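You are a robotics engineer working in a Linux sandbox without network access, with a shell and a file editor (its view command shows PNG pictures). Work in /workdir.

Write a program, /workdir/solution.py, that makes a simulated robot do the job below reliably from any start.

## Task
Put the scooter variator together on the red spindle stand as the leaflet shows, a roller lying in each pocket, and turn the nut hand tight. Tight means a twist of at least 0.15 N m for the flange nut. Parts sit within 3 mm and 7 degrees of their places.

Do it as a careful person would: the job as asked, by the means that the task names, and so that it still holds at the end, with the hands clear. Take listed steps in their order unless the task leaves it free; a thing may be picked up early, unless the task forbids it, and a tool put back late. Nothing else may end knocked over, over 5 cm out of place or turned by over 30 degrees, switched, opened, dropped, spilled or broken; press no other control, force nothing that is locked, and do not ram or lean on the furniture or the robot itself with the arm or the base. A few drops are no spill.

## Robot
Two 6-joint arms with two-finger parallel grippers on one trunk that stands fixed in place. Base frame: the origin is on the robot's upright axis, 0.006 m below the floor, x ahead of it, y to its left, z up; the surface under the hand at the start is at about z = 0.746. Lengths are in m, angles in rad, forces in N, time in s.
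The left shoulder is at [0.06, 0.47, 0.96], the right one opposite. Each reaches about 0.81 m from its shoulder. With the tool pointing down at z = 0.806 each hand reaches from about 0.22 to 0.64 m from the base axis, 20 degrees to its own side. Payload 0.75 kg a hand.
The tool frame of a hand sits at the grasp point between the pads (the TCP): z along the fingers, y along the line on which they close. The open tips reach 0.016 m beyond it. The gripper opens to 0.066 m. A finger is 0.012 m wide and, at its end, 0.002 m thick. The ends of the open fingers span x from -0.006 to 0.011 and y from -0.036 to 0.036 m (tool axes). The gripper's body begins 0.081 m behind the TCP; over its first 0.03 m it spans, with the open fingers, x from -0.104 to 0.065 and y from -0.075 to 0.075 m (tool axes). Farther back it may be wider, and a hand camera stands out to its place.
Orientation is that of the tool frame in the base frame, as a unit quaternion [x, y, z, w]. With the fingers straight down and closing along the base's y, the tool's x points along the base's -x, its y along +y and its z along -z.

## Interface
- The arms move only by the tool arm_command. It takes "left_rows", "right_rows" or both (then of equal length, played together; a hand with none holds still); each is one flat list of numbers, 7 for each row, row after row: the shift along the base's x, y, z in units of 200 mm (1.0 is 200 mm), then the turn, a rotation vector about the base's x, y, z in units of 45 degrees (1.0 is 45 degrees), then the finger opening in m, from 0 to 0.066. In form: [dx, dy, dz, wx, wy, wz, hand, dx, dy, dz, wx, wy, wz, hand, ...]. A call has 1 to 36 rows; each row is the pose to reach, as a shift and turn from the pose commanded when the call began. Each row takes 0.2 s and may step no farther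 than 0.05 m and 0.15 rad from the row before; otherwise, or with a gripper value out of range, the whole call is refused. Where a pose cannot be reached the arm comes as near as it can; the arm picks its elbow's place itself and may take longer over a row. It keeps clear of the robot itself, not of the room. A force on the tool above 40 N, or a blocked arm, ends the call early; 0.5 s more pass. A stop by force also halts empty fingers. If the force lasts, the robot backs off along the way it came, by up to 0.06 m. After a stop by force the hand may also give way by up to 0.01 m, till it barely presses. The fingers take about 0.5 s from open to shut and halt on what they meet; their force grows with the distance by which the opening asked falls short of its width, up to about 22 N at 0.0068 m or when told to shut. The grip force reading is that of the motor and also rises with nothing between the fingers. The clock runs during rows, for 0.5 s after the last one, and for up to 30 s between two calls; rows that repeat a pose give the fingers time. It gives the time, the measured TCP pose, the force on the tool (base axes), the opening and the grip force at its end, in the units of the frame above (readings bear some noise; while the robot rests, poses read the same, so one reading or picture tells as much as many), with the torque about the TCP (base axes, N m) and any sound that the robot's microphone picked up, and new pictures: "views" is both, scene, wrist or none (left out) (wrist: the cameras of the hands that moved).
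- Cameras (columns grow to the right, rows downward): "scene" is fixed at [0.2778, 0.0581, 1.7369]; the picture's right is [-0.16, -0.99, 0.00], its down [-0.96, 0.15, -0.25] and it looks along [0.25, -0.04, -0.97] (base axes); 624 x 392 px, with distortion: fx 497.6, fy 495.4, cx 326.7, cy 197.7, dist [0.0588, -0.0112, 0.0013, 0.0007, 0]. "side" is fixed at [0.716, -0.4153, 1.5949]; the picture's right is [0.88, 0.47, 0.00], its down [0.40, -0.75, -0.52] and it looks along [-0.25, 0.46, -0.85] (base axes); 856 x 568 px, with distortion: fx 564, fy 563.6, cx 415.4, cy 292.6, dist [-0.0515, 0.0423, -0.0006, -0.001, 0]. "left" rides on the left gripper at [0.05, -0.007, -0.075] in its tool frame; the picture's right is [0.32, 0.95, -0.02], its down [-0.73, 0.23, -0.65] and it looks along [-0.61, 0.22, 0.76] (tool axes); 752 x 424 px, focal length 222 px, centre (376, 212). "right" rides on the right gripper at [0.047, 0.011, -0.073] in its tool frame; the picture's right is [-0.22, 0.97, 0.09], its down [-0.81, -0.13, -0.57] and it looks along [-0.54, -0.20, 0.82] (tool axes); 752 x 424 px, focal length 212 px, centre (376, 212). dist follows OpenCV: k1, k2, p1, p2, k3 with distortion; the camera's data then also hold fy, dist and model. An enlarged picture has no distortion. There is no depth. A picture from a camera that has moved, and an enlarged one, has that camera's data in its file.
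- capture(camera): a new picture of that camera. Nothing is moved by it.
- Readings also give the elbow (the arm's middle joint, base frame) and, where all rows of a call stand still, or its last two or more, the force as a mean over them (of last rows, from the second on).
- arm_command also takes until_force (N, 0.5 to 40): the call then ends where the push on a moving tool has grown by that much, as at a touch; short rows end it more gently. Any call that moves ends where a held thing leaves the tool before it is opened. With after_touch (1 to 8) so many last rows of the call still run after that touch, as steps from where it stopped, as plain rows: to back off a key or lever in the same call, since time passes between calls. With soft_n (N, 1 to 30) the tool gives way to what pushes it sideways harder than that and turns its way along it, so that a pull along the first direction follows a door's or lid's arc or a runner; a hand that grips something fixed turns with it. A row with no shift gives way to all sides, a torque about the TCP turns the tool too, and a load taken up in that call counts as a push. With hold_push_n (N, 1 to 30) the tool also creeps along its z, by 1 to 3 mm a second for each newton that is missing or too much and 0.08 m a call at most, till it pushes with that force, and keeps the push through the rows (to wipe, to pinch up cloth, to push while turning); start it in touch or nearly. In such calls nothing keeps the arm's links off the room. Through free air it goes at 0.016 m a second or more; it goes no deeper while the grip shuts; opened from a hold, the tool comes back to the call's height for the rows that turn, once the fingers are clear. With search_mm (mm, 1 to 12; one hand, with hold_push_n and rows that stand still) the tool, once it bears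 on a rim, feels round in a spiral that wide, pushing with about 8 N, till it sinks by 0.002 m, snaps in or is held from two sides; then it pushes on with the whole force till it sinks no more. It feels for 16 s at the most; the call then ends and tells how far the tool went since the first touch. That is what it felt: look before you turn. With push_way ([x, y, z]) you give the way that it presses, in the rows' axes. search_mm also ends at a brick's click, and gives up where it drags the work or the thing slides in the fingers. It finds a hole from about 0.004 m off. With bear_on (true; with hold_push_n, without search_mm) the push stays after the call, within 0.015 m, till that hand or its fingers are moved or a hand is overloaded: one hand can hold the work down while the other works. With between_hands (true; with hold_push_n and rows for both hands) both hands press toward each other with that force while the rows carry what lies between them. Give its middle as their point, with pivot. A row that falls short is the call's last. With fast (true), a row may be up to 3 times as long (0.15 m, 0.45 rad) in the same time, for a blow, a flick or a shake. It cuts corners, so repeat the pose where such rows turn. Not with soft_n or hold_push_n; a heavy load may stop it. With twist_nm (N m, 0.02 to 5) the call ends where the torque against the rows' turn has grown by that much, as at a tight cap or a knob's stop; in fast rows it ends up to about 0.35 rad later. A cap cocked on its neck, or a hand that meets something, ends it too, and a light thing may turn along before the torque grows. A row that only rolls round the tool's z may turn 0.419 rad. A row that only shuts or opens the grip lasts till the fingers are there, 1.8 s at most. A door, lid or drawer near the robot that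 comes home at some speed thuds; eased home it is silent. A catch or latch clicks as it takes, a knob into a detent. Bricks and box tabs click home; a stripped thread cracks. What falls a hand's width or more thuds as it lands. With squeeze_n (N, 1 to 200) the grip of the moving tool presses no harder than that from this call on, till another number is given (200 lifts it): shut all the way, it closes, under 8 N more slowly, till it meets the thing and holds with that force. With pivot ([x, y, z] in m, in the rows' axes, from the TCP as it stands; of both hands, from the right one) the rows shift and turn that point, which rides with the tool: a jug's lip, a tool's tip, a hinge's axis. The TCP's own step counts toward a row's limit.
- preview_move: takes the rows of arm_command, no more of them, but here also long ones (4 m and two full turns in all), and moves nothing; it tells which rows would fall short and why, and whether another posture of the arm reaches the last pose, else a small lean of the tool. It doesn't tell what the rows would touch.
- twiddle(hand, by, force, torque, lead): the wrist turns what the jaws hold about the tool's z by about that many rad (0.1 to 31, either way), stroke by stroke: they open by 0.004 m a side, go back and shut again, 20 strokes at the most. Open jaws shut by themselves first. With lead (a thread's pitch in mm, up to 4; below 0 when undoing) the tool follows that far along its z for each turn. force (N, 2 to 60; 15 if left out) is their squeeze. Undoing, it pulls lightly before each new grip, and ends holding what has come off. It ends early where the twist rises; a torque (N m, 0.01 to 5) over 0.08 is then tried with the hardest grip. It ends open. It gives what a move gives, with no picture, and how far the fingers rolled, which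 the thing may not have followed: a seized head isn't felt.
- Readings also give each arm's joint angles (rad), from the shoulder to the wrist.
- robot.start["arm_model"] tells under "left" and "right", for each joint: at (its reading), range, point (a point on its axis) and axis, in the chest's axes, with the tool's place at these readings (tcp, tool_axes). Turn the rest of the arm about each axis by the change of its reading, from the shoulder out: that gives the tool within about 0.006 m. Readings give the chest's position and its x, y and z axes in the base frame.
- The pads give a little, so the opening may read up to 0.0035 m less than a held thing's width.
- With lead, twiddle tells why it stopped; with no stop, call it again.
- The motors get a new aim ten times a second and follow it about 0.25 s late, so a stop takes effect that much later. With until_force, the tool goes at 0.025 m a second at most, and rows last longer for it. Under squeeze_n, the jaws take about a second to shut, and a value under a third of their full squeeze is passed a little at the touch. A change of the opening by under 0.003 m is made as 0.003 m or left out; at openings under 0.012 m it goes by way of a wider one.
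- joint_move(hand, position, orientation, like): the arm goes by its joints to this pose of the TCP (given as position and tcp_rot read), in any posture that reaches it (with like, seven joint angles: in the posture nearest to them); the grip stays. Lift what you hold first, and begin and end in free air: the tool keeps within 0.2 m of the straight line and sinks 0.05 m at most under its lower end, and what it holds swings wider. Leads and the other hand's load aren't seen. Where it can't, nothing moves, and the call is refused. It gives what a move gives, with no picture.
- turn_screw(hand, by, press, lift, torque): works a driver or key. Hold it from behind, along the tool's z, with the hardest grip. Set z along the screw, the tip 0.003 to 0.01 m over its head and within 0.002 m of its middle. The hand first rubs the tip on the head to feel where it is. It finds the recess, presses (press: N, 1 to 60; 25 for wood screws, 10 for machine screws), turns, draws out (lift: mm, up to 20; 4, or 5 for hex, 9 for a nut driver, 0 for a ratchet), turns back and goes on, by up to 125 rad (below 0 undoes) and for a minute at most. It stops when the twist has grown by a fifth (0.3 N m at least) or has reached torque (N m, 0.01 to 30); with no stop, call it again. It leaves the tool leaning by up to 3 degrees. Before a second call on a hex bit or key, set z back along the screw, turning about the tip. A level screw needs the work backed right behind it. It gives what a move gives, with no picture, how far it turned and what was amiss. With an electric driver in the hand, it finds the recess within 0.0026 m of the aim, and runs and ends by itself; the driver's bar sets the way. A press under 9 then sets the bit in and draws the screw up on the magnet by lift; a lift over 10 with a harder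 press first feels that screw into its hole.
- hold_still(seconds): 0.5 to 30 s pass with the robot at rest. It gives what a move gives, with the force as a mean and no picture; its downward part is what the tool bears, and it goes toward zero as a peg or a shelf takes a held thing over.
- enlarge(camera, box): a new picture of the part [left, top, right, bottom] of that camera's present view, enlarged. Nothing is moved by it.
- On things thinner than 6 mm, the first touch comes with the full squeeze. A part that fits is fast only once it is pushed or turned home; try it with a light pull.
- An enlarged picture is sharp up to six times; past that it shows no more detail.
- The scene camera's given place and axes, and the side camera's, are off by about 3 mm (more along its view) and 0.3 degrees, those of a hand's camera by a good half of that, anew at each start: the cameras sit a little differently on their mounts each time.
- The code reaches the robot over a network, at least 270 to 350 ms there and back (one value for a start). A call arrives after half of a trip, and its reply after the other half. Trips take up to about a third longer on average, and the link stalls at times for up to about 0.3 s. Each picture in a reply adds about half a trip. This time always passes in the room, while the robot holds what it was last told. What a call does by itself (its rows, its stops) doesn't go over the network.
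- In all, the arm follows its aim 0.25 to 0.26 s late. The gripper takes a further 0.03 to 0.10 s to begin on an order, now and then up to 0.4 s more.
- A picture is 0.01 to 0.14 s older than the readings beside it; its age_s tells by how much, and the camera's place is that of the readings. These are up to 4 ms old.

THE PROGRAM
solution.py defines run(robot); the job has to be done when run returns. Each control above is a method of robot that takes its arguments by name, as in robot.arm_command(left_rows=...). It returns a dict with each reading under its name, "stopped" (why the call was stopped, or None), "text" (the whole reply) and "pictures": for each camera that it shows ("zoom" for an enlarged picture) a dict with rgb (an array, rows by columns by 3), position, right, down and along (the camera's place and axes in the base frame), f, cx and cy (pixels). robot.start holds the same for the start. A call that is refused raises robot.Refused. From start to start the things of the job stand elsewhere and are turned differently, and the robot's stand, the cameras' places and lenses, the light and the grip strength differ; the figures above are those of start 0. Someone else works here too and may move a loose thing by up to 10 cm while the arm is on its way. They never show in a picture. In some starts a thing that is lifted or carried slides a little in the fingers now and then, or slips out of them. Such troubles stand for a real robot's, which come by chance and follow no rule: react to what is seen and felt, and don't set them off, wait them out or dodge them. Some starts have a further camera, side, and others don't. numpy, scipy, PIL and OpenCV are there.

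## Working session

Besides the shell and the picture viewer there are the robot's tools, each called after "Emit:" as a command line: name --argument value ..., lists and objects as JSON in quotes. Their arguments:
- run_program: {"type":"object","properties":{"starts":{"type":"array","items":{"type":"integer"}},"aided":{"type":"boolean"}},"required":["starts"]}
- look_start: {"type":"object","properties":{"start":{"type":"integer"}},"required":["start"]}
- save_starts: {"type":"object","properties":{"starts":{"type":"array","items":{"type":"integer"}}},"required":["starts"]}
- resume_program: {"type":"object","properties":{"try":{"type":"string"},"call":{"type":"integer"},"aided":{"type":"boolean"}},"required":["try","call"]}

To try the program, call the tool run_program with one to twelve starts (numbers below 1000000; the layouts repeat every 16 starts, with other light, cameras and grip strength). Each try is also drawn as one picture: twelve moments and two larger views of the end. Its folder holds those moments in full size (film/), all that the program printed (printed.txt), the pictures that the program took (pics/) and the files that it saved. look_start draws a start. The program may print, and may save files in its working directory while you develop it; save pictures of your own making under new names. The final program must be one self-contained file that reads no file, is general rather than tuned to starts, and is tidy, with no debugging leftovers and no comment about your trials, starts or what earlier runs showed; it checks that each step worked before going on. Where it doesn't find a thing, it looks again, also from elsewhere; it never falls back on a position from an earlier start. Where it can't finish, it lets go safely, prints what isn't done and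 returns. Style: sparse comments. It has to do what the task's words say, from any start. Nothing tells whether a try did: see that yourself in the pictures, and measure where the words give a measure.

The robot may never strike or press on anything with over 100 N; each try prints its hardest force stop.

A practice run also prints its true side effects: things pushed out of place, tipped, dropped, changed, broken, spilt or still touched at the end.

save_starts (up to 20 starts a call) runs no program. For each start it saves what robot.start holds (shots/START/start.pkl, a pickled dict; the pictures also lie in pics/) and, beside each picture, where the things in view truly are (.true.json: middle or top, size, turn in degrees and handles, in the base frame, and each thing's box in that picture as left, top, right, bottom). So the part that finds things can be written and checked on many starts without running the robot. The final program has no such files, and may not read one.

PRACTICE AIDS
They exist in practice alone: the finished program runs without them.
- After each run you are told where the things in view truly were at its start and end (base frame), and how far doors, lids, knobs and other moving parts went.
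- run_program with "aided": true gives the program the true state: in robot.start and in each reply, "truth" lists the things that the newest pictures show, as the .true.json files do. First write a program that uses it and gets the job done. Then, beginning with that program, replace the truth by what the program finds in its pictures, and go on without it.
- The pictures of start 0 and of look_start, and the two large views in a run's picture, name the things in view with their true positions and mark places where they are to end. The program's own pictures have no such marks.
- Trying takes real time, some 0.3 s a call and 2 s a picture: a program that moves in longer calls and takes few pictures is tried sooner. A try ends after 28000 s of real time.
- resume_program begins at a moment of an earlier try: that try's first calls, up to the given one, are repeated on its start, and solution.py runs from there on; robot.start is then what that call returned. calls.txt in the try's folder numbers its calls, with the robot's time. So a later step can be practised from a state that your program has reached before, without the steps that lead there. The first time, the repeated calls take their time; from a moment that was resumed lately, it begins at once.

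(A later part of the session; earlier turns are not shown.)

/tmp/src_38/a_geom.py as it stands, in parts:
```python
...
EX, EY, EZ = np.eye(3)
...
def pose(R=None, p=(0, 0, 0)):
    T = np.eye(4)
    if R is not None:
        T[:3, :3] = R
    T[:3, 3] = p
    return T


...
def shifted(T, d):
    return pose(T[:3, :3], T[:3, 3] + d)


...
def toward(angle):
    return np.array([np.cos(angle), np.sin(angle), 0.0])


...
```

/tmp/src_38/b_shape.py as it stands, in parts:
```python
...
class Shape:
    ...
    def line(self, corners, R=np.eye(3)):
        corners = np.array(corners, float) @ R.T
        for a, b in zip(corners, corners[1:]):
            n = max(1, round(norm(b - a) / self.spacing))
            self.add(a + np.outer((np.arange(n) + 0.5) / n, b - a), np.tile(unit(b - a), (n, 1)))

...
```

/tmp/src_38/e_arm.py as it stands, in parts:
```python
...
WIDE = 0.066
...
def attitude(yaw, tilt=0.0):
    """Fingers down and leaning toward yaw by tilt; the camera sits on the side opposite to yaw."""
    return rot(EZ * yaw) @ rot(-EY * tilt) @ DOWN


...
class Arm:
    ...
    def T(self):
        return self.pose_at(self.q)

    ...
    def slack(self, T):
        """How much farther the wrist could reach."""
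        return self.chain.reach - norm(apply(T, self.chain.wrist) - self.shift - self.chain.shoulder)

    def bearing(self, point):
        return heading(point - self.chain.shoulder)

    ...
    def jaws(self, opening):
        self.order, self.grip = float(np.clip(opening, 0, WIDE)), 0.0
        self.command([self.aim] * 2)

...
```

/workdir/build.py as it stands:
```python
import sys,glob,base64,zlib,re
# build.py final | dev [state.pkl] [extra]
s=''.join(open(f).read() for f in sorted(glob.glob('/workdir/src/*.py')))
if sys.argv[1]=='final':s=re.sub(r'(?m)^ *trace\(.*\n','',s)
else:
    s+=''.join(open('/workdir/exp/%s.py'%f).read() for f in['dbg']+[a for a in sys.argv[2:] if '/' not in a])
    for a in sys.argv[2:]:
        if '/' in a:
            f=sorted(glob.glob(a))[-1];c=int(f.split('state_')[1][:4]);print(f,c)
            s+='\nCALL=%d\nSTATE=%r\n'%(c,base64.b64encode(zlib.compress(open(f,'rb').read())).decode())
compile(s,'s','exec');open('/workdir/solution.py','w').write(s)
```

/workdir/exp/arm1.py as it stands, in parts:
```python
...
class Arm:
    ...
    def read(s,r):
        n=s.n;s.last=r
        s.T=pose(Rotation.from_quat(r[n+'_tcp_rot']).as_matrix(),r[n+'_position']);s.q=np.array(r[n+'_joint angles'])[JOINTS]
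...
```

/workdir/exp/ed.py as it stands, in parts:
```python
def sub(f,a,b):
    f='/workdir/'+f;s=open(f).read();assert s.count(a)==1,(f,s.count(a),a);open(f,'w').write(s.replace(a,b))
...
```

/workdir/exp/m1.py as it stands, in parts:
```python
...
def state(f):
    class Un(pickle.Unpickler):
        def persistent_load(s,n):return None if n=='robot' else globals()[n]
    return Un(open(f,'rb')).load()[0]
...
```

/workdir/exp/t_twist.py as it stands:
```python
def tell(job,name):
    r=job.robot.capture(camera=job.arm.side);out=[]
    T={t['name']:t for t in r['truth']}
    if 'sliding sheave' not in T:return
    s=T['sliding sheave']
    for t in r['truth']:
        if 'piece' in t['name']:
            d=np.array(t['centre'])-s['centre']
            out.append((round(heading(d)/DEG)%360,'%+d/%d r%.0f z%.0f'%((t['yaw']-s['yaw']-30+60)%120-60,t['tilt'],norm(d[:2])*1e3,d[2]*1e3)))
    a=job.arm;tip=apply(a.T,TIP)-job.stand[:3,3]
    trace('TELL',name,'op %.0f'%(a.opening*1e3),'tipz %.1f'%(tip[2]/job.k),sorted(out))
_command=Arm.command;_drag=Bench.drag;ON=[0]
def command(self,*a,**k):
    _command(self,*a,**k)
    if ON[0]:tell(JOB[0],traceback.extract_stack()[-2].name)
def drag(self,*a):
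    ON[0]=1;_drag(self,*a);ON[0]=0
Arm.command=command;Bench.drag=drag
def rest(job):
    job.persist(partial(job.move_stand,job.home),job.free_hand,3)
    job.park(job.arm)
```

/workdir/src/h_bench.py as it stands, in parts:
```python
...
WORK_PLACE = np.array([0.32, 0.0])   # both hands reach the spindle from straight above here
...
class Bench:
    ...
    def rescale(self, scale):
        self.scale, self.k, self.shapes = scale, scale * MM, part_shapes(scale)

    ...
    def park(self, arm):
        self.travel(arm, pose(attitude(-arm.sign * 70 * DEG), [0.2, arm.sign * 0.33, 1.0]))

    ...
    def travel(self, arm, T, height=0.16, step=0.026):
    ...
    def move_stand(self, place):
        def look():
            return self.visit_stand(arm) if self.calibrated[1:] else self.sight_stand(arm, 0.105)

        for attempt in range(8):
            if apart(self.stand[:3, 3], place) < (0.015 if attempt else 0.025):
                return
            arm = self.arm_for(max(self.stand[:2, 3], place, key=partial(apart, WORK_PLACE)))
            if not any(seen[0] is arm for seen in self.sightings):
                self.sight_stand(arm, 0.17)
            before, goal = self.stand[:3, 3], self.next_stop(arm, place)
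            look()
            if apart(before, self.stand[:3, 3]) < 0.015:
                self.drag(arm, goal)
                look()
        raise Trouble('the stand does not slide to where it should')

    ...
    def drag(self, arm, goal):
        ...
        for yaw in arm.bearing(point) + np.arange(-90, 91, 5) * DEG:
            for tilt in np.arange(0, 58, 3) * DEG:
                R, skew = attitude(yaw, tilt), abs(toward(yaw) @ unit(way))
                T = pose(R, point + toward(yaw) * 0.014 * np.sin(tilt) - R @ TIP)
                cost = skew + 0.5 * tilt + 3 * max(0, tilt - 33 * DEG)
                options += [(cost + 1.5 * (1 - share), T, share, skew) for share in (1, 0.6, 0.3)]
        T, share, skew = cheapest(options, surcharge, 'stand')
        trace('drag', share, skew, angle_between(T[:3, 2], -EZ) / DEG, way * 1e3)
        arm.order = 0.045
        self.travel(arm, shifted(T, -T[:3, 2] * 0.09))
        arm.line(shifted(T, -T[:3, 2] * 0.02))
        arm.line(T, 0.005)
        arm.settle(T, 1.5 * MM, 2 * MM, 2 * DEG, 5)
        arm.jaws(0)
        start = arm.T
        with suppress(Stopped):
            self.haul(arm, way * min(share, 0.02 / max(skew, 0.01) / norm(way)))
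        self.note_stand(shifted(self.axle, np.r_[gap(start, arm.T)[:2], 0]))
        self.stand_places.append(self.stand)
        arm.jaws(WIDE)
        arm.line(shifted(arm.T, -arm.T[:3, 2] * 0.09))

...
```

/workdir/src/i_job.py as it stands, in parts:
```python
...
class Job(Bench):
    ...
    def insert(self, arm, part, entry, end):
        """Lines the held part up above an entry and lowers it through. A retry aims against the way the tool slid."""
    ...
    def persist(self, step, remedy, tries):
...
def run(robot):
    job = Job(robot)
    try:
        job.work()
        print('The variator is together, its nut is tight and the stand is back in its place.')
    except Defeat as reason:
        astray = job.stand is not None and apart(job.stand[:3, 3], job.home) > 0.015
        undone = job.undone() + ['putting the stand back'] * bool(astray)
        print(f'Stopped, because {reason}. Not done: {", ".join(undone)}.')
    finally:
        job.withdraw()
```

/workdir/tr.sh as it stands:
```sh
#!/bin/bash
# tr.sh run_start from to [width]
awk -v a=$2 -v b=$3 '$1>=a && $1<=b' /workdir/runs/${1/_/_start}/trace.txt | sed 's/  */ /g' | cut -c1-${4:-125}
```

Emit:
resume_program --try "039_start220" --call 675 --aided true

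```text
start 220: the program ran to its end; ended at 1360 s after 39 calls; force stops 0; side effects: none; picture: runs/040_start220/film.png
truly, at the start (base frame, m): spindle stand middle [0.504, 0.0, 0.777], turned -83.0 degrees; drive boss middle [0.427, 0.17, 0.758], turned -68.0 degrees; sliding sheave middle [0.498, 0.282, 0.763], turned -36.0 degrees; blue roller middle [0.448, -0.161, 0.75], turned 74.0 degrees; blue roller middle [0.459, -0.237, 0.75], turned 69.0 degrees; blue roller middle [0.499, -0.209, 0.75], turned 71.0 degrees; blue roller middle [0.508, -0.251, 0.75], turned 87.0 degrees; blue roller middle [0.562, -0.212, 0.75], turned 84.0 degrees; blue roller middle [0.547, -0.259, 0.75], turned -97.0 degrees; ramp plate middle [0.667, 0.283, 0.748], turned -87.0 degrees; slide piece middle [0.461, -0.326, 0.749], turned -42.0 degrees; slide piece middle [0.422, -0.331, 0.749], turned -111.0 degrees; slide piece middle [0.587, -0.242, 0.749], turned -179.0 degrees; spacer middle [0.454, 0.218, 0.745], turned -68.0 degrees; flange nut middle [0.55, 0.134, 0.746], turned 90.0 degrees; roller board middle [0.493, -0.263, 0.738], turned -97.0 degrees
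truly, at the end (base frame, m): spindle stand middle [0.504, -0.001, 0.777], turned -74.0 degrees; drive boss middle [0.504, -0.001, 0.773], turned -92.0 degrees; sliding sheave middle [0.504, -0.001, 0.779], turned -105.0 degrees; blue roller middle [0.51, 0.022, 0.777], turned 75.0 degrees; blue roller middle [0.497, -0.025, 0.777], turned 75.0 degrees; blue roller middle [0.527, 0.005, 0.777], turned 15.0 degrees; blue roller middle [0.48, -0.007, 0.777], turned 15.0 degrees; blue roller middle [0.487, 0.016, 0.777], turned 135.0 degrees; blue roller middle [0.521, -0.018, 0.777], turned -45.0 degrees; ramp plate middle [0.504, -0.001, 0.794], turned -105.0 degrees; slide piece middle [0.531, 0.026, 0.789], turned 45.0 degrees; slide piece middle [0.514, -0.038, 0.789], turned -74.0 degrees; slide piece middle [0.466, 0.009, 0.789], turned 165.0 degrees; spacer middle [0.504, -0.001, 0.806], turned -96.0 degrees; flange nut middle [0.504, -0.001, 0.816], turned 100.0 degrees; yellow cloth middle [0.419, -0.539, 0.755], its own corners [[0.507, -0.602, 0.739], [0.489, -0.523, 0.733], [0.474, -0.443, 0.732], [0.337, -0.61, 0.733]], 24% lying open
calls 714 sim 1360 real 200 cpu 6 0 setbacks
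```

```bash
cd /workdir && d=$(ls -d runs/040* | tail -1); echo $d; grep "TELL\|drag" $d/trace.txt
```

```text
runs/040_start220
681 drag 1 0.01005 21 [191.1  11.6   0. ]
683 TELL follow op 46 tipz 159.4 [(42, '+0/0 r39 z10'), (162, '-1/0 r39 z10'), (282, '-1/0 r39 z10')]
685 TELL follow op 46 tipz 87.0 [(42, '+0/0 r39 z10'), (162, '-1/0 r39 z10'), (282, '-1/0 r39 z10')]
687 TELL follow op 46 tipz 68.2 [(42, '+0/0 r39 z10'), (162, '-1/0 r39 z10'), (282, '-1/0 r39 z10')]
689 TELL jaws op 24 tipz 67.9 [(42, '+0/0 r39 z10'), (162, '-1/0 r39 z10'), (282, '-1/0 r39 z10')]
691 TELL haul op 24 tipz 67.4 [(42, '+0/0 r39 z10'), (162, '-1/0 r39 z10'), (282, '-1/0 r39 z10')]
693 TELL haul op 24 tipz 67.5 [(44, '+0/0 r39 z10'), (163, '-1/0 r39 z10'), (283, '+0/0 r39 z10')]
695 TELL haul op 24 tipz 67.6 [(46, '+0/0 r39 z10'), (165, '-1/0 r39 z10'), (287, '+0/0 r39 z10')]
697 TELL haul op 24 tipz 68.0 [(46, '+0/0 r39 z10'), (167, '-1/0 r39 z10'), (285, '+0/0 r38 z10')]
699 TELL haul op 24 tipz 67.9 [(46, '+0/0 r39 z10'), (167, '-1/0 r39 z10'), (287, '+0/0 r39 z10')]
701 TELL haul op 24 tipz 68.4 [(45, '+0/0 r38 z10'), (167, '-2/0 r39 z10'), (287, '+0/0 r39 z10')]
703 TELL haul op 24 tipz 68.5 [(45, '+0/0 r40 z10'), (166, '-1/0 r38 z10'), (287, '+0/0 r39 z10')]
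705 TELL haul op 24 tipz 68.6 [(45, '+0/0 r38 z10'), (165, '-1/0 r39 z10'), (285, '+0/0 r38 z10')]
707 TELL follow op 24 tipz 68.7 [(45, '+0/0 r38 z10'), (165, '-1/0 r39 z10'), (285, '+0/0 r38 z10')]
709 TELL jaws op 66 tipz 68.5 [(45, '+0/0 r38 z10'), (165, '-1/0 r39 z10'), (285, '+0/0 r38 z10')]
711 TELL follow op 66 tipz 153.9 [(45, '+0/0 r38 z10'), (165, '+0/0 r39 z10'), (285, '+1/0 r38 z10')]
```

```bash
cd /workdir && python3 build.py dev t_twist 'runs/039_start215/state_*_14.pkl'
```

```text
runs/039_start215/state_0856_14.pkl 856
```

Emit:
resume_program --try "039_start215" --call 856 --aided true

```text
start 215: the program ran to its end; ended at 1589 s after 65 calls; force stops 0; side effects: none; picture: runs/041_start215/film.png
truly, at the start (base frame, m): spindle stand middle [0.492, 0.101, 0.787], turned 122.0 degrees; drive boss middle [0.507, 0.369, 0.767], turned 63.0 degrees; sliding sheave middle [0.367, 0.389, 0.767], turned 58.0 degrees; blue roller middle [0.474, -0.046, 0.759], turned 94.0 degrees; blue roller middle [0.467, -0.102, 0.759], turned 79.0 degrees; blue roller middle [0.495, -0.078, 0.759], turned 86.0 degrees; blue roller middle [0.513, -0.119, 0.759], turned 94.0 degrees; blue roller middle [0.556, -0.04, 0.759], turned 102.0 degrees; blue roller middle [0.554, -0.095, 0.759], turned 102.0 degrees; ramp plate middle [0.626, 0.407, 0.757], turned -87.0 degrees; slide piece middle [0.517, -0.21, 0.758], turned 113.0 degrees; slide piece middle [0.491, -0.164, 0.758], turned 99.0 degrees; slide piece middle [0.468, -0.237, 0.748], turned -167.0 degrees; spacer middle [0.557, 0.325, 0.755], turned 57.0 degrees; flange nut middle [0.492, 0.287, 0.756], turned 151.0 degrees; roller board middle [0.514, -0.128, 0.747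], turned -86.0 degrees
truly, at the end (base frame, m): spindle stand middle [0.495, 0.103, 0.787], turned 130.0 degrees; drive boss middle [0.495, 0.103, 0.782], turned 7.0 degrees; sliding sheave middle [0.495, 0.103, 0.788], turned 24.0 degrees; blue roller middle [0.492, 0.079, 0.786], turned 84.0 degrees; blue roller middle [0.472, 0.093, 0.786], turned 23.0 degrees; blue roller middle [0.475, 0.118, 0.786], turned 144.0 degrees; blue roller middle [0.514, 0.088, 0.786], turned -36.0 degrees; blue roller middle [0.497, 0.127, 0.786], turned 84.0 degrees; blue roller middle [0.517, 0.113, 0.786], turned 24.0 degrees; ramp plate middle [0.495, 0.103, 0.803], turned -97.0 degrees; slide piece middle [0.518, 0.134, 0.798], turned 54.0 degrees; slide piece middle [0.456, 0.107, 0.798], turned 180.0 degrees; slide piece middle [0.51, 0.068, 0.798], turned -66.0 degrees; spacer middle [0.495, 0.103, 0.815], turned 8.0 degrees; flange nut middle [0.495, 0.103, 0.825], turned 37.0 degrees; yellow cloth middle [0.481, -0.43, 0.764], its own corners [[0.578, -0.479, 0.748], [0.548, -0.404, 0.743], [0.521, -0.327, 0.741], [0.41, -0.512, 0.742]], 24% lying open
calls 921 sim 1589 real 258 cpu 8 0 setbacks
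```

```bash
cd /workdir && d=$(ls -d runs/041* | tail -1); echo $d; grep "TELL\|drag" $d/trace.txt | awk '!($3=="haul" && l=="haul"){print}{l=$3}'; ./tr.sh 039_208 905 995 150 | grep -v haul; ./tr.sh 039_192 0 200 120 | grep "drag\|SETB\|toll\|cal "
```

```text
runs/041_start215
862 drag 1 0.002092 0 [69.4 87.1  0. ]
864 TELL follow op 45 tipz 159.3 [(52, '+0/0 r39 z10'), (173, '-1/0 r38 z10'), (293, '+0/0 r38 z10')]
866 TELL follow op 45 tipz 91.3 [(52, '+0/0 r39 z10'), (173, '-1/0 r38 z10'), (293, '+0/0 r38 z10')]
868 TELL follow op 45 tipz 69.1 [(52, '+0/0 r39 z10'), (173, '-1/0 r38 z10'), (293, '+0/0 r38 z10')]
870 TELL jaws op 24 tipz 64.4 [(52, '+0/0 r39 z10'), (173, '-1/0 r38 z10'), (293, '+0/0 r38 z10')]
872 TELL haul op 24 tipz 64.5 [(52, '+0/0 r39 z10'), (173, '-1/0 r38 z10'), (293, '+0/0 r38 z10')]
884 TELL follow op 24 tipz 65.4 [(50, '+0/0 r38 z10'), (171, '-1/0 r38 z10'), (289, '+0/0 r39 z10')]
886 TELL jaws op 66 tipz 65.5 [(50, '+0/0 r39 z10'), (171, '-1/0 r38 z10'), (290, '+0/0 r38 z10')]
888 TELL follow op 66 tipz 157.5 [(50, '+0/0 r39 z10'), (171, '-1/0 r38 z10'), (290, '+0/0 r38 z10')]
896 drag 1 0.03613 0 [79.   1.6  0. ]
898 TELL follow op 45 tipz 161.8 [(50, '+0/0 r39 z10'), (171, '-1/0 r38 z10'), (290, '+0/0 r38 z10')]
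900 TELL follow op 45 tipz 90.1 [(50, '+0/0 r39 z10'), (171, '-1/0 r38 z10'), (290, '+0/0 r38 z10')]
902 TELL follow op 45 tipz 68.7 [(50, '+0/0 r39 z10'), (171, '-1/0 r38 z10'), (290, '+0/0 r38 z10')]
904 TELL jaws op 24 tipz 68.2 [(50, '+0/0 r39 z10'), (171, '-1/0 r38 z10'), (290, '+0/0 r38 z10')]
906 TELL haul op 24 tipz 67.8 [(51, '+1/0 r38 z10'), (171, '-1/0 r39 z10'), (290, '+0/0 r38 z10')]
914 TELL follow op 24 tipz 68.3 [(53, '+0/0 r39 z10'), (174, '-1/0 r39 z10'), (293, '+0/0 r38 z10')]
916 TELL jaws op 66 tipz 67.9 [(53, '+0/0 r39 z10'), (174, '+6/0 r39 z10'), (293, '+0/0 r38 z10')]
918 TELL follow op 66 tipz 158.8 [(53, '+0/0 r39 z10'), (174, '+6/0 r39 z10'), (293, '+0/0 r38 z10')]
905 locate nut 0.85 0.76 235 [326.2 -7.3 822.4] d [ 0.6 -0.3 -0.6] [-0. -0.3 -0. ]
905 RESULT nut 0.8477 0.7595 [ 0.6 -0.3 -0.6] 0.2644 36.62
910 toll 1.533 1.521
912 locate group 0.76 0.72 1549 [325.8 -7.2 744.4] d [ 0.3 -0.2 0.5] [0.1 0.4 0.1]
912 cheapest stand 0.04205
912 drag 1 0.04205 0 [ 90. -28.3 0. ]
926 locate group 0.75 0.74 1572 [424.2 -40.6 743.7] d [-0.4 -0.4 -0.7] [-0. 0.4 -2. ]
930 toll 1.386 1.507
932 locate group 0.76 0.75 1578 [424.3 -40.5 743.8] d [0.1 0.2 0.1] [-0.1 0.3 -0. ]
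932 cheapest stand 0.8153
932 drag 1 0.5273 33 [125.7 37.3 0. ]
944 locate group 0.72 0.68 1654 [465.3 -30. 743.5] d [ 0. -1.5 -0.3] [-0.1 0.2 -3.4]
948 toll 1.458 1.555
950 locate group 0.72 0.69 1654 [465.4 -30. 743.2] d [ 0.1 0. -0.3] [-0.1 0.2 0. ]
950 cheapest stand 0.865
950 drag 1 0.577 33 [84.6 26.8 0. ]
961 locate group 0.71 0.66 1621 [490.2 -18.2 743.3] d [-0.6 -2.4 0.1] [-0.1 0.1 -4.1]
965 toll 0.980 1.150
967 locate group 0.71 0.67 1615 [490.2 -18.3 743.6] d [-0. -0. 0.3] [-0.1 0.2 0.1]
967 cheapest stand 0.7533
967 drag 1 0.4653 33 [59.8 15.1 0. ]
979 locate group 0.71 0.69 1544 [535.5 -7.8 743.2] d [-0.6 -1.6 -0.4] [-0. 0.2 -4.7]
981 locate group 0.71 0.70 1548 [535.9 -8. 743.3] d [ 0.4 -0.2 0.1] [-0. 0.1 -0.1]
981 cheapest stand 0.8536
981 drag 1 0.5656 33 [14.1 4.8 0. ]
991 locate group 0.71 0.70 1528 [542. -2.9 743.2] d [-0.9 -0. -0.1] [-0. 0.1 -0.8]
14 cal 0.2353 0.9599 [549.7 0.7 744. ]
18 toll 0.717 0.848
21 cal 0.8762 0.9528 [548.9 0.6 743.3]
21 drag 1 0.2796 33 [-228.9 -0.6 0. ]
38 cal 2.893 0.9517 [460.9 7.9 744.7]
41 cal 5.367 0.9502 [459.1 4.8 745. ]
45 toll 0.571 0.342
48 cal 5.951 0.9532 [459.7 4.6 743.2]
48 drag 1 0.01522 15 [-27. -40.8 0. ]
63 cal 6.167 0.9538 [422.9 -35.6 743.2]
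68 toll 0.118 0.208
70 cal 7.217 0.9538 [424.1 -35.3 743.6]
70 drag 1 0.02122 0 [-104.1 35.3 0. ]
87 cal 9.539 0.9543 [301.6 7.4 744.5]
89 cal 10.18 0.9544 [301.7 7.5 744.7]
89 drag 1 0.009003 0 [18.3 -7.5 0. ]
105 cal 10.32 0.9544 [348.3 -18.1 744.8]
107 cal 10.56 0.9543 [348.3 -18.1 744.8]
107 drag 1 0.001689 0 [-28.3 18.1 0. ]
122 cal 10.71 0.9544 [298.9 11.1 744.8]
124 cal 10.86 0.9544 [298.9 11.2 744.9]
124 drag 1 0.02793 0 [ 21.1 -11.2 0. ]
139 cal 10.98 0.9543 [342.1 -12.6 744.9]
141 cal 11.06 0.9543 [342.1 -12.6 744.9]
141 drag 1 0.03307 0 [-22.1 12.6 0. ]
156 cal 11.31 0.954 [299.9 9.4 745.1]
158 cal 12 0.954 [300. 9.3 745.1]
158 drag 1 0.02855 0 [20. -9.3 0. ]
177 cal 13.33 0.9537 [410.4 -54.3 745.3]
177 SETBACK the stand does not slide to where it should
184 toll 0.117 0.211
186 cal 14.08 0.9536 [410.2 -54.4 745.4]
186 drag 1 0.0174 0 [-90.2 54.4 0. ]
```

```bash
cd /workdir && ./tr.sh 039_192 70 200 150 | grep -v "cheapest\|toll\|cal "; ./tr.sh 039_208 930 995 150 | grep "haul\|drag"
```

```text
70 locate stand 0.90 0.88 380 [423.5 -35.9 743.5] d [ 0.6 -0.3 0.3] [-0.1 0.2 -0. ]
70 drag 1 0.02122 0 [-104.1 35.3 0. ]
76 haul [-0.3 -0. 0.2] [ 0.5 -0.9 -0.2] lag [-23.6 18.6 13.9] pull [-4.7 1.6 0. ] [20.9, 15.4, -0.6] 12.9
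77 haul [-8.2 0. -0. ] [-0.3 -0.4 -0.8] lag [-41.6 33. 18. ] pull [-6.6 2.3 -0. ] [21.5, 9.8, -1.8] 13.1
78 haul [-24.6 5.7 -0.6] [-0.6 -0.1 -0. ] lag [-52.1 40.6 20.3] pull [-7.9 2.9 -0. ] [18.3, 3.4, -1.3] 13.1
79 haul [-51.8 17.7 -2.4] [-0.9 0.2 1. ] lag [-52.7 38.1 22.5] pull [-8.4 3.3 0. ] [20.3, 7.4, -6.3] 13.1
80 haul [-83.7 29.2 -4.2] [-1. 0.3 1.5] lag [-47. 32.2 24.4] pull [-8. 3.2 0.1] [19.1, 11.0, -7.0] 13.1
81 haul [-110.9 37.2 -5. ] [-0.6 0.2 1.4] lag [-44.4 29.3 25.4] pull [-7.4 2.9 0.3] [15.1, 6.1, -7.2] 13.1
87 locate stand 0.89 0.84 337 [301.4 7.1 744.5] d [0.1 0.9 0.9] [-0. 0.2 -0.6]
89 locate stand 0.90 0.86 329 [301.8 7.5 744.9] d [0.2 0.1 0.4] [ 0. 0.1 -0. ]
89 drag 1 0.009003 0 [18.3 -7.5 0. ]
97 haul [ 0.1 -0.1 -0.3] [0.1 0.2 0.3] lag [27.5 -9.7 7.9] pull [ 4.6 -1.9 0. ] [-12.7, -9.3, 2.5] 12.9
98 haul [ 0.3 -0.2 -0.5] [-0.2 0.8 1.1] lag [ 53.9 -23.5 8.5] pull [ 6.1 -2.5 0. ] [-16.0, -2.9, 4.3] 12.9
99 haul [ 37.8 -23. -2.7] [-0.4 0.1 -2.2] lag [36.4 -9.8 19.8] pull [ 7.5 -3.1 0. ] [-12.3, -9.7, -10.5] 13.1
105 locate stand 0.90 0.87 337 [348.3 -18.1 744.8] d [0.6 1.6 0.1] [-0. 0.1 0.9]
107 locate stand 0.91 0.88 333 [348.3 -18.1 744.6] d [-0. -0.1 -0.2] [-0. 0.1 -0. ]
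107 drag 1 0.001689 0 [-28.3 18.1 0. ]
113 haul [-0. 0.2 0.2] [-0.2 -0.3 -0.5] lag [-21.8 18.6 8.7] pull [-4.2 2.7 0. ] [6.4, -2.0, 1.7] 12.9
114 haul [0. 0.4 0.3] [-0.2 -0.5 -1. ] lag [-47.8 33.2 10.9] pull [-5.9 3.8 -0. ] [14.6, 0.3, 5.0] 12.9
115 haul [-18.4 5.6 -2.5] [-1.1 -0. -0.8] lag [-56.3 41.1 12.9] pull [-7.6 4.8 -0. ] [5.3, -20.0, -0.4] 13.1
116 haul [-44.4 25.2 -4.2] [-0.4 0.1 1.6] lag [-45.5 29. 11.8] pull [-7.8 5.5 0.1] [3.0, -15.2, -0.2] 13.1
122 locate stand 0.90 0.85 335 [298.9 11.1 744.9] d [1. 0.8 0.2] [-0. 0.1 2.8]
124 locate stand 0.90 0.87 333 [298.8 11.3 745. ] d [-0. 0.2 0.1] [-0. 0. -0.]
124 drag 1 0.02793 0 [ 21.1 -11.2 0. ]
130 haul [ 0.1 -0.3 -0.2] [0.3 0.3 0.2] lag [ 28.4 -11.4 10.7] pull [ 4.4 -2.3 0. ] [-3.7, 6.0, -0.1] 12.9
131 haul [ 3.7 -2.9 -0.4] [0.3 0.7 1. ] lag [ 51.3 -22.8 12.6] pull [ 6.1 -3.2 0. ] [-13.6, -2.3, 1.2] 13.1
132 haul [ 30.7 -19.9 -2.7] [-0.6 0.6 -1.6] lag [ 49. -19.4 17.6] pull [ 7.5 -3.9 0. ] [-18.5, -13.3, -0.2] 13.1
139 locate stand 0.92 0.89 350 [342.1 -12.6 745. ] d [0.5 1.4 0.1] [-0. 0. 3.4]
141 locate stand 0.91 0.89 334 [342.1 -12.7 745. ] d [-0. -0. 0.1] [-0. 0. -0.]
141 drag 1 0.03307 0 [-22.1 12.6 0. ]
147 haul [-0. 0.2 0.2] [-0.1 -0.2 -0.2] lag [-23.8 17. 9.6] pull [-4.3 2.5 0. ] [3.9, -5.7, 2.8] 12.9
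148 haul [-0.1 0.4 0.3] [-0.3 -0.7 -0.7] lag [-49.6 31.3 13.5] pull [-6.1 3.5 -0. ] [15.7, 2.7, -1.2] 12.9
149 haul [-33.3 13.8 -2.1] [-0.8 0.2 1.2] lag [-43.4 31.1 16.2] pull [-7.8 4.4 -0. ] [1.6, -19.1, -5.1] 13.1
156 locate stand 0.89 0.86 357 [300. 9.4 745.2] d [1.3 2.7 0.3] [ 0. 0. -0.8]
158 locate stand 0.90 0.87 327 [300. 9.2 745.5] d [ 0. -0.3 0.4] [-0. 0. 0.]
158 drag 1 0.02855 0 [20. -9.3 0. ]
164 haul [ 0. -0.3 -0.3] [0.1 0.2 0.3] lag [ 27.6 -11.6 5.2] pull [ 4.5 -2.1 0. ] [-8.5, -2.9, 0.2] 12.9
165 haul [ 0.2 -0.5 -0.5] [0.2 0.5 0.6] lag [ 53.9 -25.5 6.5] pull [ 6.1 -2.8 0. ] [-16.6, -5.2, 2.5] 12.9
166 haul [ 12.5 -11.7 -4. ] [-0.5 1.1 0.2] lag [ 63.9 -27.5 10.8] pull [ 7.7 -3.5 0. ] [-21.6, -9.2, 1.6] 13.1
172 locate stand 0.05 0.01 280 [330.4 -44.8 726.4] d [ 4.4 -37.7 -18.7] [ -1.1 -1.8 -10.8]
175 locate group 0.83 0.64 429 [411. -54.5 744.7] d [-8.9 -1.1 23.7] [ 0.1 -0.1 -31.7]
177 locate stand 0.89 0.88 327 [410.5 -54.2 744.5] d [-0.5 0.3 -0.2] [-0.1 0. 0. ]
177 SETBACK the stand does not slide to where it should
186 locate stand 0.91 0.89 340 [410.1 -54.5 745. ] d [-0.3 -0.1 -0.3] [-0.1 0. 0. ]
186 drag 1 0.0174 0 [-90.2 54.4 0. ]
192 haul [-0.2 -0. 0.2] [ 0.3 -0.6 -0.4] lag [-21.9 19.8 11.1] pull [-4.3 2.6 0. ] [17.8, 10.4, 0.6] 12.9
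193 haul [-3.7 1.4 0.2] [-0.1 -0.7 -1.2] lag [-43.3 34.6 14.8] pull [-6. 3.6 -0. ] [14.2, 0.6, -3.2] 13.1
194 haul [-52.8 23.4 -2.2] [-1. 0.4 2.7] lag [-19.6 28.6 20.2] pull [-7.4 4.5 -0. ] [-5.4, -19.3, -5.4] 13.1
195 haul [-62.5 34.4 -2.2] [-0.8 0.3 1.8] lag [-35.3 31.9 13.2] pull [-5.2 3.9 0.1] [-1.5, -20.7, 0.9] 12.9
196 haul [-125.5 71.2 -2.7] [0.2 0.7 5.2] lag [ 3.5 10.2 23. ] pull [-5.8 4.5 0.2] [-1.6, -3.9, -10.9] 13.1
932 drag 1 0.5273 33 [125.7 37.3 0. ]
937 haul [ 6.6 5.5 -0.8] [0. 0.4 0.4] lag [25.2 -4.5 19. ] pull [4.8 1.4 5. ] [-20.3, -14.7, 4.2] 24.3
938 haul [24.9 12.1 -0.3] [ 0.3 -0.6 -0.6] lag [ 35.8 -15. 25.6] pull [6.2 1.6 5. ] [-19.5, -9.5, -3.7] 24.3
939 haul [40.9 11.7 0.2] [ 0.4 -1.2 -0.7] lag [ 37.7 -17.9 28.1] pull [6.7 1.3 5. ] [-18.8, -7.8, -6.9] 24
950 drag 1 0.577 33 [84.6 26.8 0. ]
955 haul [ 7.6 6. -0.6] [-0.2 0.1 0.1] lag [24. -5.9 19.8] pull [4.8 1.5 5. ] [-22.4, -16.6, 2.8] 24
956 haul [25.3 13.8 -0.4] [ 0.4 -0.6 -0.1] lag [ 35. -17.5 27.3] pull [6.1 1.6 5. ] [-21.4, -11.8, -3.9] 23.7
967 drag 1 0.4653 33 [59.8 15.1 0. ]
972 haul [ 7.5 6.4 -0.7] [-0.1 0.5 0.3] lag [23.9 -8.6 20.5] pull [4.8 1.2 5. ] [-23.0, -15.4, 0.7] 24
973 haul [23.9 11.7 -0.5] [ 0.3 -0.3 -0.3] lag [ 35.9 -20.7 26.9] pull [6.2 1.2 5. ] [-24.7, -12.1, -2.8] 24
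974 haul [45.8 11.9 -0.3] [ 0.7 -1. -1.2] lag [ 41.2 -27.9 30.8] pull [6.9 0.9 5. ] [-25.9, -12.5, -4.8] 24
981 drag 1 0.5656 33 [14.1 4.8 0. ]
986 haul [ 7. 5.1 -0.4] [ 0.1 -0. -0.1] lag [21.8 -9. 24.1] pull [4.7 1.6 5. ] [-26.7, -18.3, 1.5] 24
```

```bash
cd /workdir && cat > exp/m5.py <<'E'
exec(open('/workdir/exp/m1.py').read().split("if __name__")[0])
for d in sorted(glob.glob('/workdir/runs/039_*')):
    job=state(sorted(glob.glob(d+'/state_*'))[0]);job.rescale(job.scale)
    row=[]
    for arm in job.arms:
        for off in (0.015,0.025,0.03):
            p=np.r_[WORK_PLACE,0];p=p+off*toward(arm.bearing(p))
            row.append('/'.join('%.0f'%(1e3*arm.slack(pose(attitude(arm.bearing(p)),p+r*toward(arm.bearing(p))+EZ*(job.table+h*job.k+.0163)))) for r,h in((0,135),(0.039,95))))
    print(d[-3:],'%.3f'%job.table,*row)
E
python3 exp/m5.py
```

```text
192 0.745 38/7 28/-3 24/-8 36/5 26/-5 21/-10
208 0.744 38/7 29/-3 24/-8 36/5 26/-5 21/-10
209 0.734 40/8 30/-2 25/-6 39/8 30/-2 25/-7
210 0.737 44/12 34/3 29/-2 39/8 29/-2 24/-7
211 0.729 41/9 31/-1 27/-6 40/8 30/-2 25/-7
212 0.743 36/4 26/-6 21/-11 37/6 27/-4 23/-9
213 0.743 39/8 30/-2 25/-7 39/8 29/-2 25/-7
214 0.744 39/8 30/-2 25/-7 40/8 30/-1 25/-6
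215 0.737 37/5 27/-5 22/-10 37/5 27/-4 22/-9
219 0.743 35/3 25/-7 20/-12 34/3 24/-7 19/-12
220 0.730 40/8 30/-2 26/-7 41/9 31/-1 26/-6
221 0.735 40/8 30/-2 25/-7 39/8 29/-2 25/-7
```

```bash
cd /workdir && python3 - <<'E'
import sys;sys.path.insert(0,'exp')
from ed import *
sub('src/h_bench.py',"(0.015 if attempt else 0.025)","(0.022 if attempt else 0.028)")
sub('src/h_bench.py',"""        arm.order = 0.045
        self.travel(arm, shifted(T, -T[:3, 2] * 0.09))""","""        arm.order = ajar = 0.045   # any wider, and the fingers would touch the slide pieces
        self.travel(arm, shifted(T, -T[:3, 2] * 0.09))""")
sub('src/h_bench.py',"""        arm.jaws(WIDE)
        arm.line(shifted(arm.T, -arm.T[:3, 2] * 0.09))""","""        arm.jaws(ajar)
        arm.line(shifted(arm.T, -arm.T[:3, 2] * 0.09))""")
sub('src/i_job.py',"job.home) > 0.015","job.home) >= 0.022")
E
python3 build.py dev t_twist 'runs/039_start215/state_*_14.pkl'
```

```text
runs/039_start215/state_0856_14.pkl 856
```

Emit:
resume_program --try "039_start215" --call 856 --aided true

```text
start 215: the program ran to its end; ended at 1588 s after 65 calls; force stops 0; side effects: none; picture: runs/042_start215/film.png
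truly, at the start (base frame, m): spindle stand middle [0.492, 0.101, 0.787], turned 122.0 degrees; drive boss middle [0.507, 0.369, 0.767], turned 63.0 degrees; sliding sheave middle [0.367, 0.389, 0.767], turned 58.0 degrees; blue roller middle [0.474, -0.046, 0.759], turned 94.0 degrees; blue roller middle [0.467, -0.102, 0.759], turned 79.0 degrees; blue roller middle [0.495, -0.078, 0.759], turned 86.0 degrees; blue roller middle [0.513, -0.119, 0.759], turned 94.0 degrees; blue roller middle [0.556, -0.04, 0.759], turned 102.0 degrees; blue roller middle [0.554, -0.095, 0.759], turned 102.0 degrees; ramp plate middle [0.626, 0.407, 0.757], turned -87.0 degrees; slide piece middle [0.517, -0.21, 0.758], turned 113.0 degrees; slide piece middle [0.491, -0.164, 0.758], turned 99.0 degrees; slide piece middle [0.468, -0.237, 0.748], turned -167.0 degrees; spacer middle [0.557, 0.325, 0.755], turned 57.0 degrees; flange nut middle [0.492, 0.287, 0.756], turned 151.0 degrees; roller board middle [0.514, -0.128, 0.747], turned -86.0 degrees
truly, at the end (base frame, m): spindle stand middle [0.492, 0.101, 0.787], turned 132.0 degrees; sliding sheave middle [0.492, 0.101, 0.788], turned 26.0 degrees; ramp plate middle [0.493, 0.101, 0.803], turned -95.0 degrees; slide piece middle [0.514, 0.133, 0.798], turned 56.0 degrees; slide piece middle [0.454, 0.104, 0.798], turned 176.0 degrees; slide piece middle [0.509, 0.066, 0.798], turned -64.0 degrees; spacer middle [0.492, 0.102, 0.815], turned 9.0 degrees; flange nut middle [0.492, 0.101, 0.825], turned 39.0 degrees; yellow cloth middle [0.481, -0.43, 0.764], its own corners [[0.578, -0.479, 0.748], [0.548, -0.404, 0.743], [0.521, -0.327, 0.741], [0.41, -0.512, 0.742]], 24% lying open; sheave board middle [0.504, 0.339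, 0.745], turned -103.0 degrees
calls 921 sim 1588 real 298 cpu 6 0 setbacks
```

```bash
cd /workdir && d=$(ls -d runs/042* | tail -1); echo $d; grep "TELL\|drag" $d/trace.txt | awk '!($3=="haul" && l=="haul"){print}{l=$3}' | tail -5; cat >> exp/t_twist.py <<'E'
def rest(job):
    for p in ([.62,0],[.32,0],job.home):
        job.persist(partial(job.move_stand,np.array(p)),job.free_hand,3)
    job.park(job.arm)
E
ls runs/039_start213/state_*_14.pkl; python3 build.py dev t_twist 'runs/039_start192/state_*_14.pkl'
```

```text
runs/042_start215
904 TELL jaws op 24 tipz 68.6 [(53, '-1/0 r38 z10'), (174, '-1/0 r38 z10'), (293, '+0/0 r39 z10')]
906 TELL haul op 24 tipz 68.4 [(53, '+0/0 r38 z10'), (174, '-1/0 r38 z10'), (293, '+0/0 r39 z10')]
914 TELL follow op 24 tipz 68.9 [(55, '+0/0 r39 z10'), (175, '+0/0 r38 z10'), (296, '+0/0 r39 z10')]
916 TELL jaws op 45 tipz 68.8 [(55, '+0/0 r39 z10'), (175, '+0/0 r38 z10'), (296, '+0/0 r39 z10')]
918 TELL follow op 45 tipz 159.5 [(55, '+0/0 r39 z10'), (175, '+0/0 r38 z10'), (296, '+0/0 r39 z10')]
runs/039_start213/state_0692_14.pkl
runs/039_start192/state_0930_14.pkl 930
```

Emit:
resume_program --try "039_start192" --call 930 --aided true

```text
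start 192: the program ran to its end; ended at 2262 s after 397 calls; force stops 0; side effects: none; picture: runs/043_start192/film.png
truly, at the start (base frame, m): spindle stand middle [0.554, -0.003, 0.791], turned 8.0 degrees; drive boss middle [0.444, 0.138, 0.773], turned -46.0 degrees; sliding sheave middle [0.422, 0.268, 0.776], turned 57.0 degrees; blue roller middle [0.458, -0.163, 0.764], turned 92.0 degrees; blue roller middle [0.472, -0.254, 0.764], turned -107.0 degrees; blue roller middle [0.516, -0.163, 0.764], turned -102.0 degrees; blue roller middle [0.524, -0.216, 0.764], turned 99.0 degrees; blue roller middle [0.585, -0.164, 0.764], turned 91.0 degrees; blue roller middle [0.578, -0.218, 0.764], turned 70.0 degrees; ramp plate middle [0.658, 0.276, 0.76], turned 92.0 degrees; slide piece middle [0.576, -0.279, 0.763], turned 116.0 degrees; slide piece middle [0.435, -0.24, 0.763], turned -12.0 degrees; slide piece middle [0.504, -0.299, 0.763], turned 100.0 degrees; spacer middle [0.65, 0.152, 0.76], turned 145.0 degrees; flange nut middle [0.508, 0.1, 0.761], turned 154.0 degrees; roller board middle [0.522, -0.25, 0.752], turned -94.0 degrees
truly, at the end (base frame, m): spindle stand middle [0.549, 0.001, 0.791], turned 16.0 degrees; drive boss middle [0.549, 0.001, 0.787], turned -68.0 degrees; sliding sheave middle [0.549, 0.001, 0.793], turned 31.0 degrees; blue roller middle [0.549, 0.025, 0.791], turned 91.0 degrees; blue roller middle [0.57, 0.013, 0.791], turned -149.0 degrees; blue roller middle [0.55, -0.023, 0.791], turned -89.0 degrees; blue roller middle [0.528, -0.012, 0.791], turned 31.0 degrees; blue roller middle [0.528, 0.013, 0.791], turned 151.0 degrees; blue roller middle [0.57, -0.011, 0.791], turned -29.0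 degrees; ramp plate middle [0.549, 0.001, 0.808], turned 32.0 degrees; slide piece middle [0.569, -0.031, 0.803], turned -59.0 degrees; slide piece middle [0.567, 0.034, 0.803], turned 61.0 degrees; slide piece middle [0.51, 0.0, 0.803], turned -178.0 degrees; spacer middle [0.549, 0.001, 0.82], turned 114.0 degrees; flange nut middle [0.549, 0.001, 0.83], turned 146.0 degrees; yellow cloth middle [0.435, -0.547, 0.769], its own corners [[0.524, -0.609, 0.753], [0.505, -0.53, 0.748], [0.488, -0.45, 0.746], [0.354, -0.62, 0.747]], 24% lying open
calls 1327 sim 2262 real 1455 cpu 57 0 setbacks
```

```bash
cd /workdir && d=$(ls -d runs/043* | tail -1); echo $d; grep "TELL jaws op 4\|drag\|SETB\|toll" $d/trace.txt | cut -c1-130;  ./tr.sh 039_192 930 1020 150 | grep "drag\|toll"
```

```text
runs/043_start192
934 toll 51.450 63.275
936 drag 0.6 0.05193 21 [309.1   0.4   0. ]
964 TELL jaws op 45 tipz 65.0 [(64, '+0/0 r39 z10'), (183, '+0/0 r39 z10'), (304, '+0/0 r37 z10')]
972 toll 48.802 60.786
974 drag 0.6 0.5234 33 [121.8   2.7   0. ]
992 TELL jaws op 45 tipz 70.3 [(67, '+0/0 r38 z10'), (187, '+0/0 r38 z10'), (307, '+0/0 r38 z10')]
1000 toll 47.358 59.725
1002 drag 0.6 0.5497 36 [89.1  2.4  0. ]
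1022 TELL jaws op 45 tipz 69.8 [(75, '-1/0 r38 z10'), (195, '+0/0 r39 z10'), (314, '+0/0 r37 z10')]
1028 drag 1 0.9228 45 [ 29.8 -15.8   0. ]
1046 TELL jaws op 45 tipz 67.0 [(76, '-1/0 r38 z10'), (195, '+0/0 r39 z10'), (315, '-1/0 r37 z10')]
1055 toll 2.252 1.487
1057 drag 1 0.5635 42 [-232.6  -43.     0. ]
1081 TELL jaws op 45 tipz 68.7 [(76, '+0/0 r38 z10'), (195, '-1/0 r38 z10'), (315, '-1/0 r38 z10')]
1090 toll 0.854 1.134
1092 drag 1 0.2351 33 [-243.1   19.3    0. ]
1114 TELL jaws op 45 tipz 71.2 [(78, '+0/0 r38 z10'), (198, '-1/0 r38 z10'), (318, '-1/0 r39 z10')]
1122 toll 0.482 0.330
1124 drag 1 0.1521 30 [-61.8 -39.1   0. ]
1142 TELL jaws op 45 tipz 67.5 [(78, '+0/0 r38 z10'), (197, '-1/0 r38 z10'), (317, '-1/0 r38 z10')]
1150 toll 0.112 0.201
1152 drag 1 0.04271 0 [-96.6  39.1   0. ]
1180 TELL jaws op 45 tipz 70.7 [(81, '+0/0 r37 z10'), (201, '-1/0 r39 z10'), (320, '+0/0 r39 z10')]
1188 toll 2.457 2.191
1190 drag 1 0.02255 0 [ 92.5 -42.6   0. ]
1216 TELL jaws op 45 tipz 67.8 [(78, '+1/0 r38 z10'), (198, '+0/0 r38 z10'), (317, '+0/0 r38 z10')]
1224 toll 1.872 2.009
1226 drag 1 0.5041 33 [139.9  39.9   0. ]
1244 TELL jaws op 45 tipz 68.8 [(75, '+1/0 r38 z10'), (195, '+0/0 r38 z10'), (314, '+0/0 r37 z10')]
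1252 toll 1.937 2.060
1254 drag 1 0.5834 33 [92.8 30.8  0. ]
1272 TELL jaws op 45 tipz 71.4 [(68, '+1/0 r38 z10'), (189, '+1/0 r38 z10'), (310, '+1/0 r38 z10')]
1280 toll 1.456 1.530
1282 drag 1 0.5809 33 [53.5 20.7  0. ]
1298 TELL jaws op 45 tipz 69.9 [(63, '+1/0 r38 z10'), (183, '+1/0 r38 z10'), (305, '+1/0 r38 z10')]
1304 drag 1 0.4456 33 [26.   5.2  0. ]
1322 TELL jaws op 45 tipz 71.1 [(61, '+0/0 r38 z10'), (181, '+1/0 r39 z10'), (302, '+0/0 r38 z10')]
935 toll 2.494 2.270
937 drag 1 0.0002663 0 [ 47.4 -20.3 0. ]
953 toll 1.629 1.795
955 drag 1 0.3805 33 [187.1 25.9 0. ]
971 toll 1.735 2.050
973 drag 1 0.4076 33 [132.7 23.8 0. ]
989 toll 1.918 2.208
991 drag 1 0.4996 33 [81. 18.2 0. ]
1005 drag 1 0.4894 33 [36.1 9.4 0. ]
```

```bash
cd /workdir && python3 build.py final && python3 exp/lint.py; awk 'length>120' solution.py; grep -n "trace\|open(\|pickle" solution.py; wc -l solution.py; cp solution.py /tmp/solution_44.py; rm -rf /tmp/src_44; cp -r src /tmp/src_44; diff /tmp/solution_38.py solution.py
```

```text
undefined set()
attrs set()
unused {'_', 'run'}
1962 solution.py
1025c1025
<         self.stand, self.taken_from, self.spin, self.table = None, None, 0.0, 0.746
---
>         self.stand, self.spin, self.table = None, 0.0, 0.746
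1037a1038,1042
>     @property
>     def home(self):
>         """Where the stand was first seen."""
>         return self.stand_places[0][:2, 3]
> 
1223c1228
<             if apart(self.stand[:3, 3], place) < (0.015 if attempt else 0.025):
---
>             if apart(self.stand[:3, 3], place) < (0.022 if attempt else 0.028):
1271,1272c1276,1277
<         def surcharge(T, _):
<             return 0 if arm.reaches(T) and arm.reaches(shifted(T, way)) else np.inf
---
>         def surcharge(T, share, _):
>             return 0 if arm.reaches(T) and arm.reaches(shifted(T, way * share)) else np.inf
1279c1284
<             for tilt in np.arange(0, 49, 3) * DEG:
---
>             for tilt in np.arange(0, 58, 3) * DEG:
1281,1286c1286,1290
<                 past = toward(yaw) * 0.014 * np.sin(tilt)
<                 options.append((skew + 0.5 * tilt + 3 * max(0, tilt - 33 * DEG), pose(R, point + past - R @ TIP), skew))
<         T, skew = cheapest(options, surcharge, 'stand')
<         if self.taken_from is None:
<             self.taken_from = self.stand[:2, 3]
<         arm.order = 0.045
---
>                 T = pose(R, point + toward(yaw) * 0.014 * np.sin(tilt) - R @ TIP)
>                 cost = skew + 0.5 * tilt + 3 * max(0, tilt - 33 * DEG)
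>                 options += [(cost + 1.5 * (1 - share), T, share, skew) for share in (1, 0.6, 0.3)]
>         T, share, skew = cheapest(options, surcharge, 'stand')
>         arm.order = ajar = 0.045   # any wider, and the fingers would touch the slide pieces
1294c1298
<             self.haul(arm, way * min(1, 0.02 / max(skew, 0.01) / norm(way)))
---
>             self.haul(arm, way * min(share, 0.02 / max(skew, 0.01) / norm(way)))
1297c1301
<         arm.jaws(WIDE)
---
>         arm.jaws(ajar)
1939,1940c1943
<         if self.taken_from is not None:
<             self.persist(partial(self.move_stand, self.taken_from), self.free_hand, 3)
---
>         self.persist(partial(self.move_stand, self.home), self.free_hand, 3)
1955c1958,1959
<         undone = job.undone() + ['putting the stand back'] * (job.taken_from is not None)
---
>         astray = job.stand is not None and apart(job.stand[:3, 3], job.home) >= 0.022
>         undone = job.undone() + ['putting the stand back'] * bool(astray)
```

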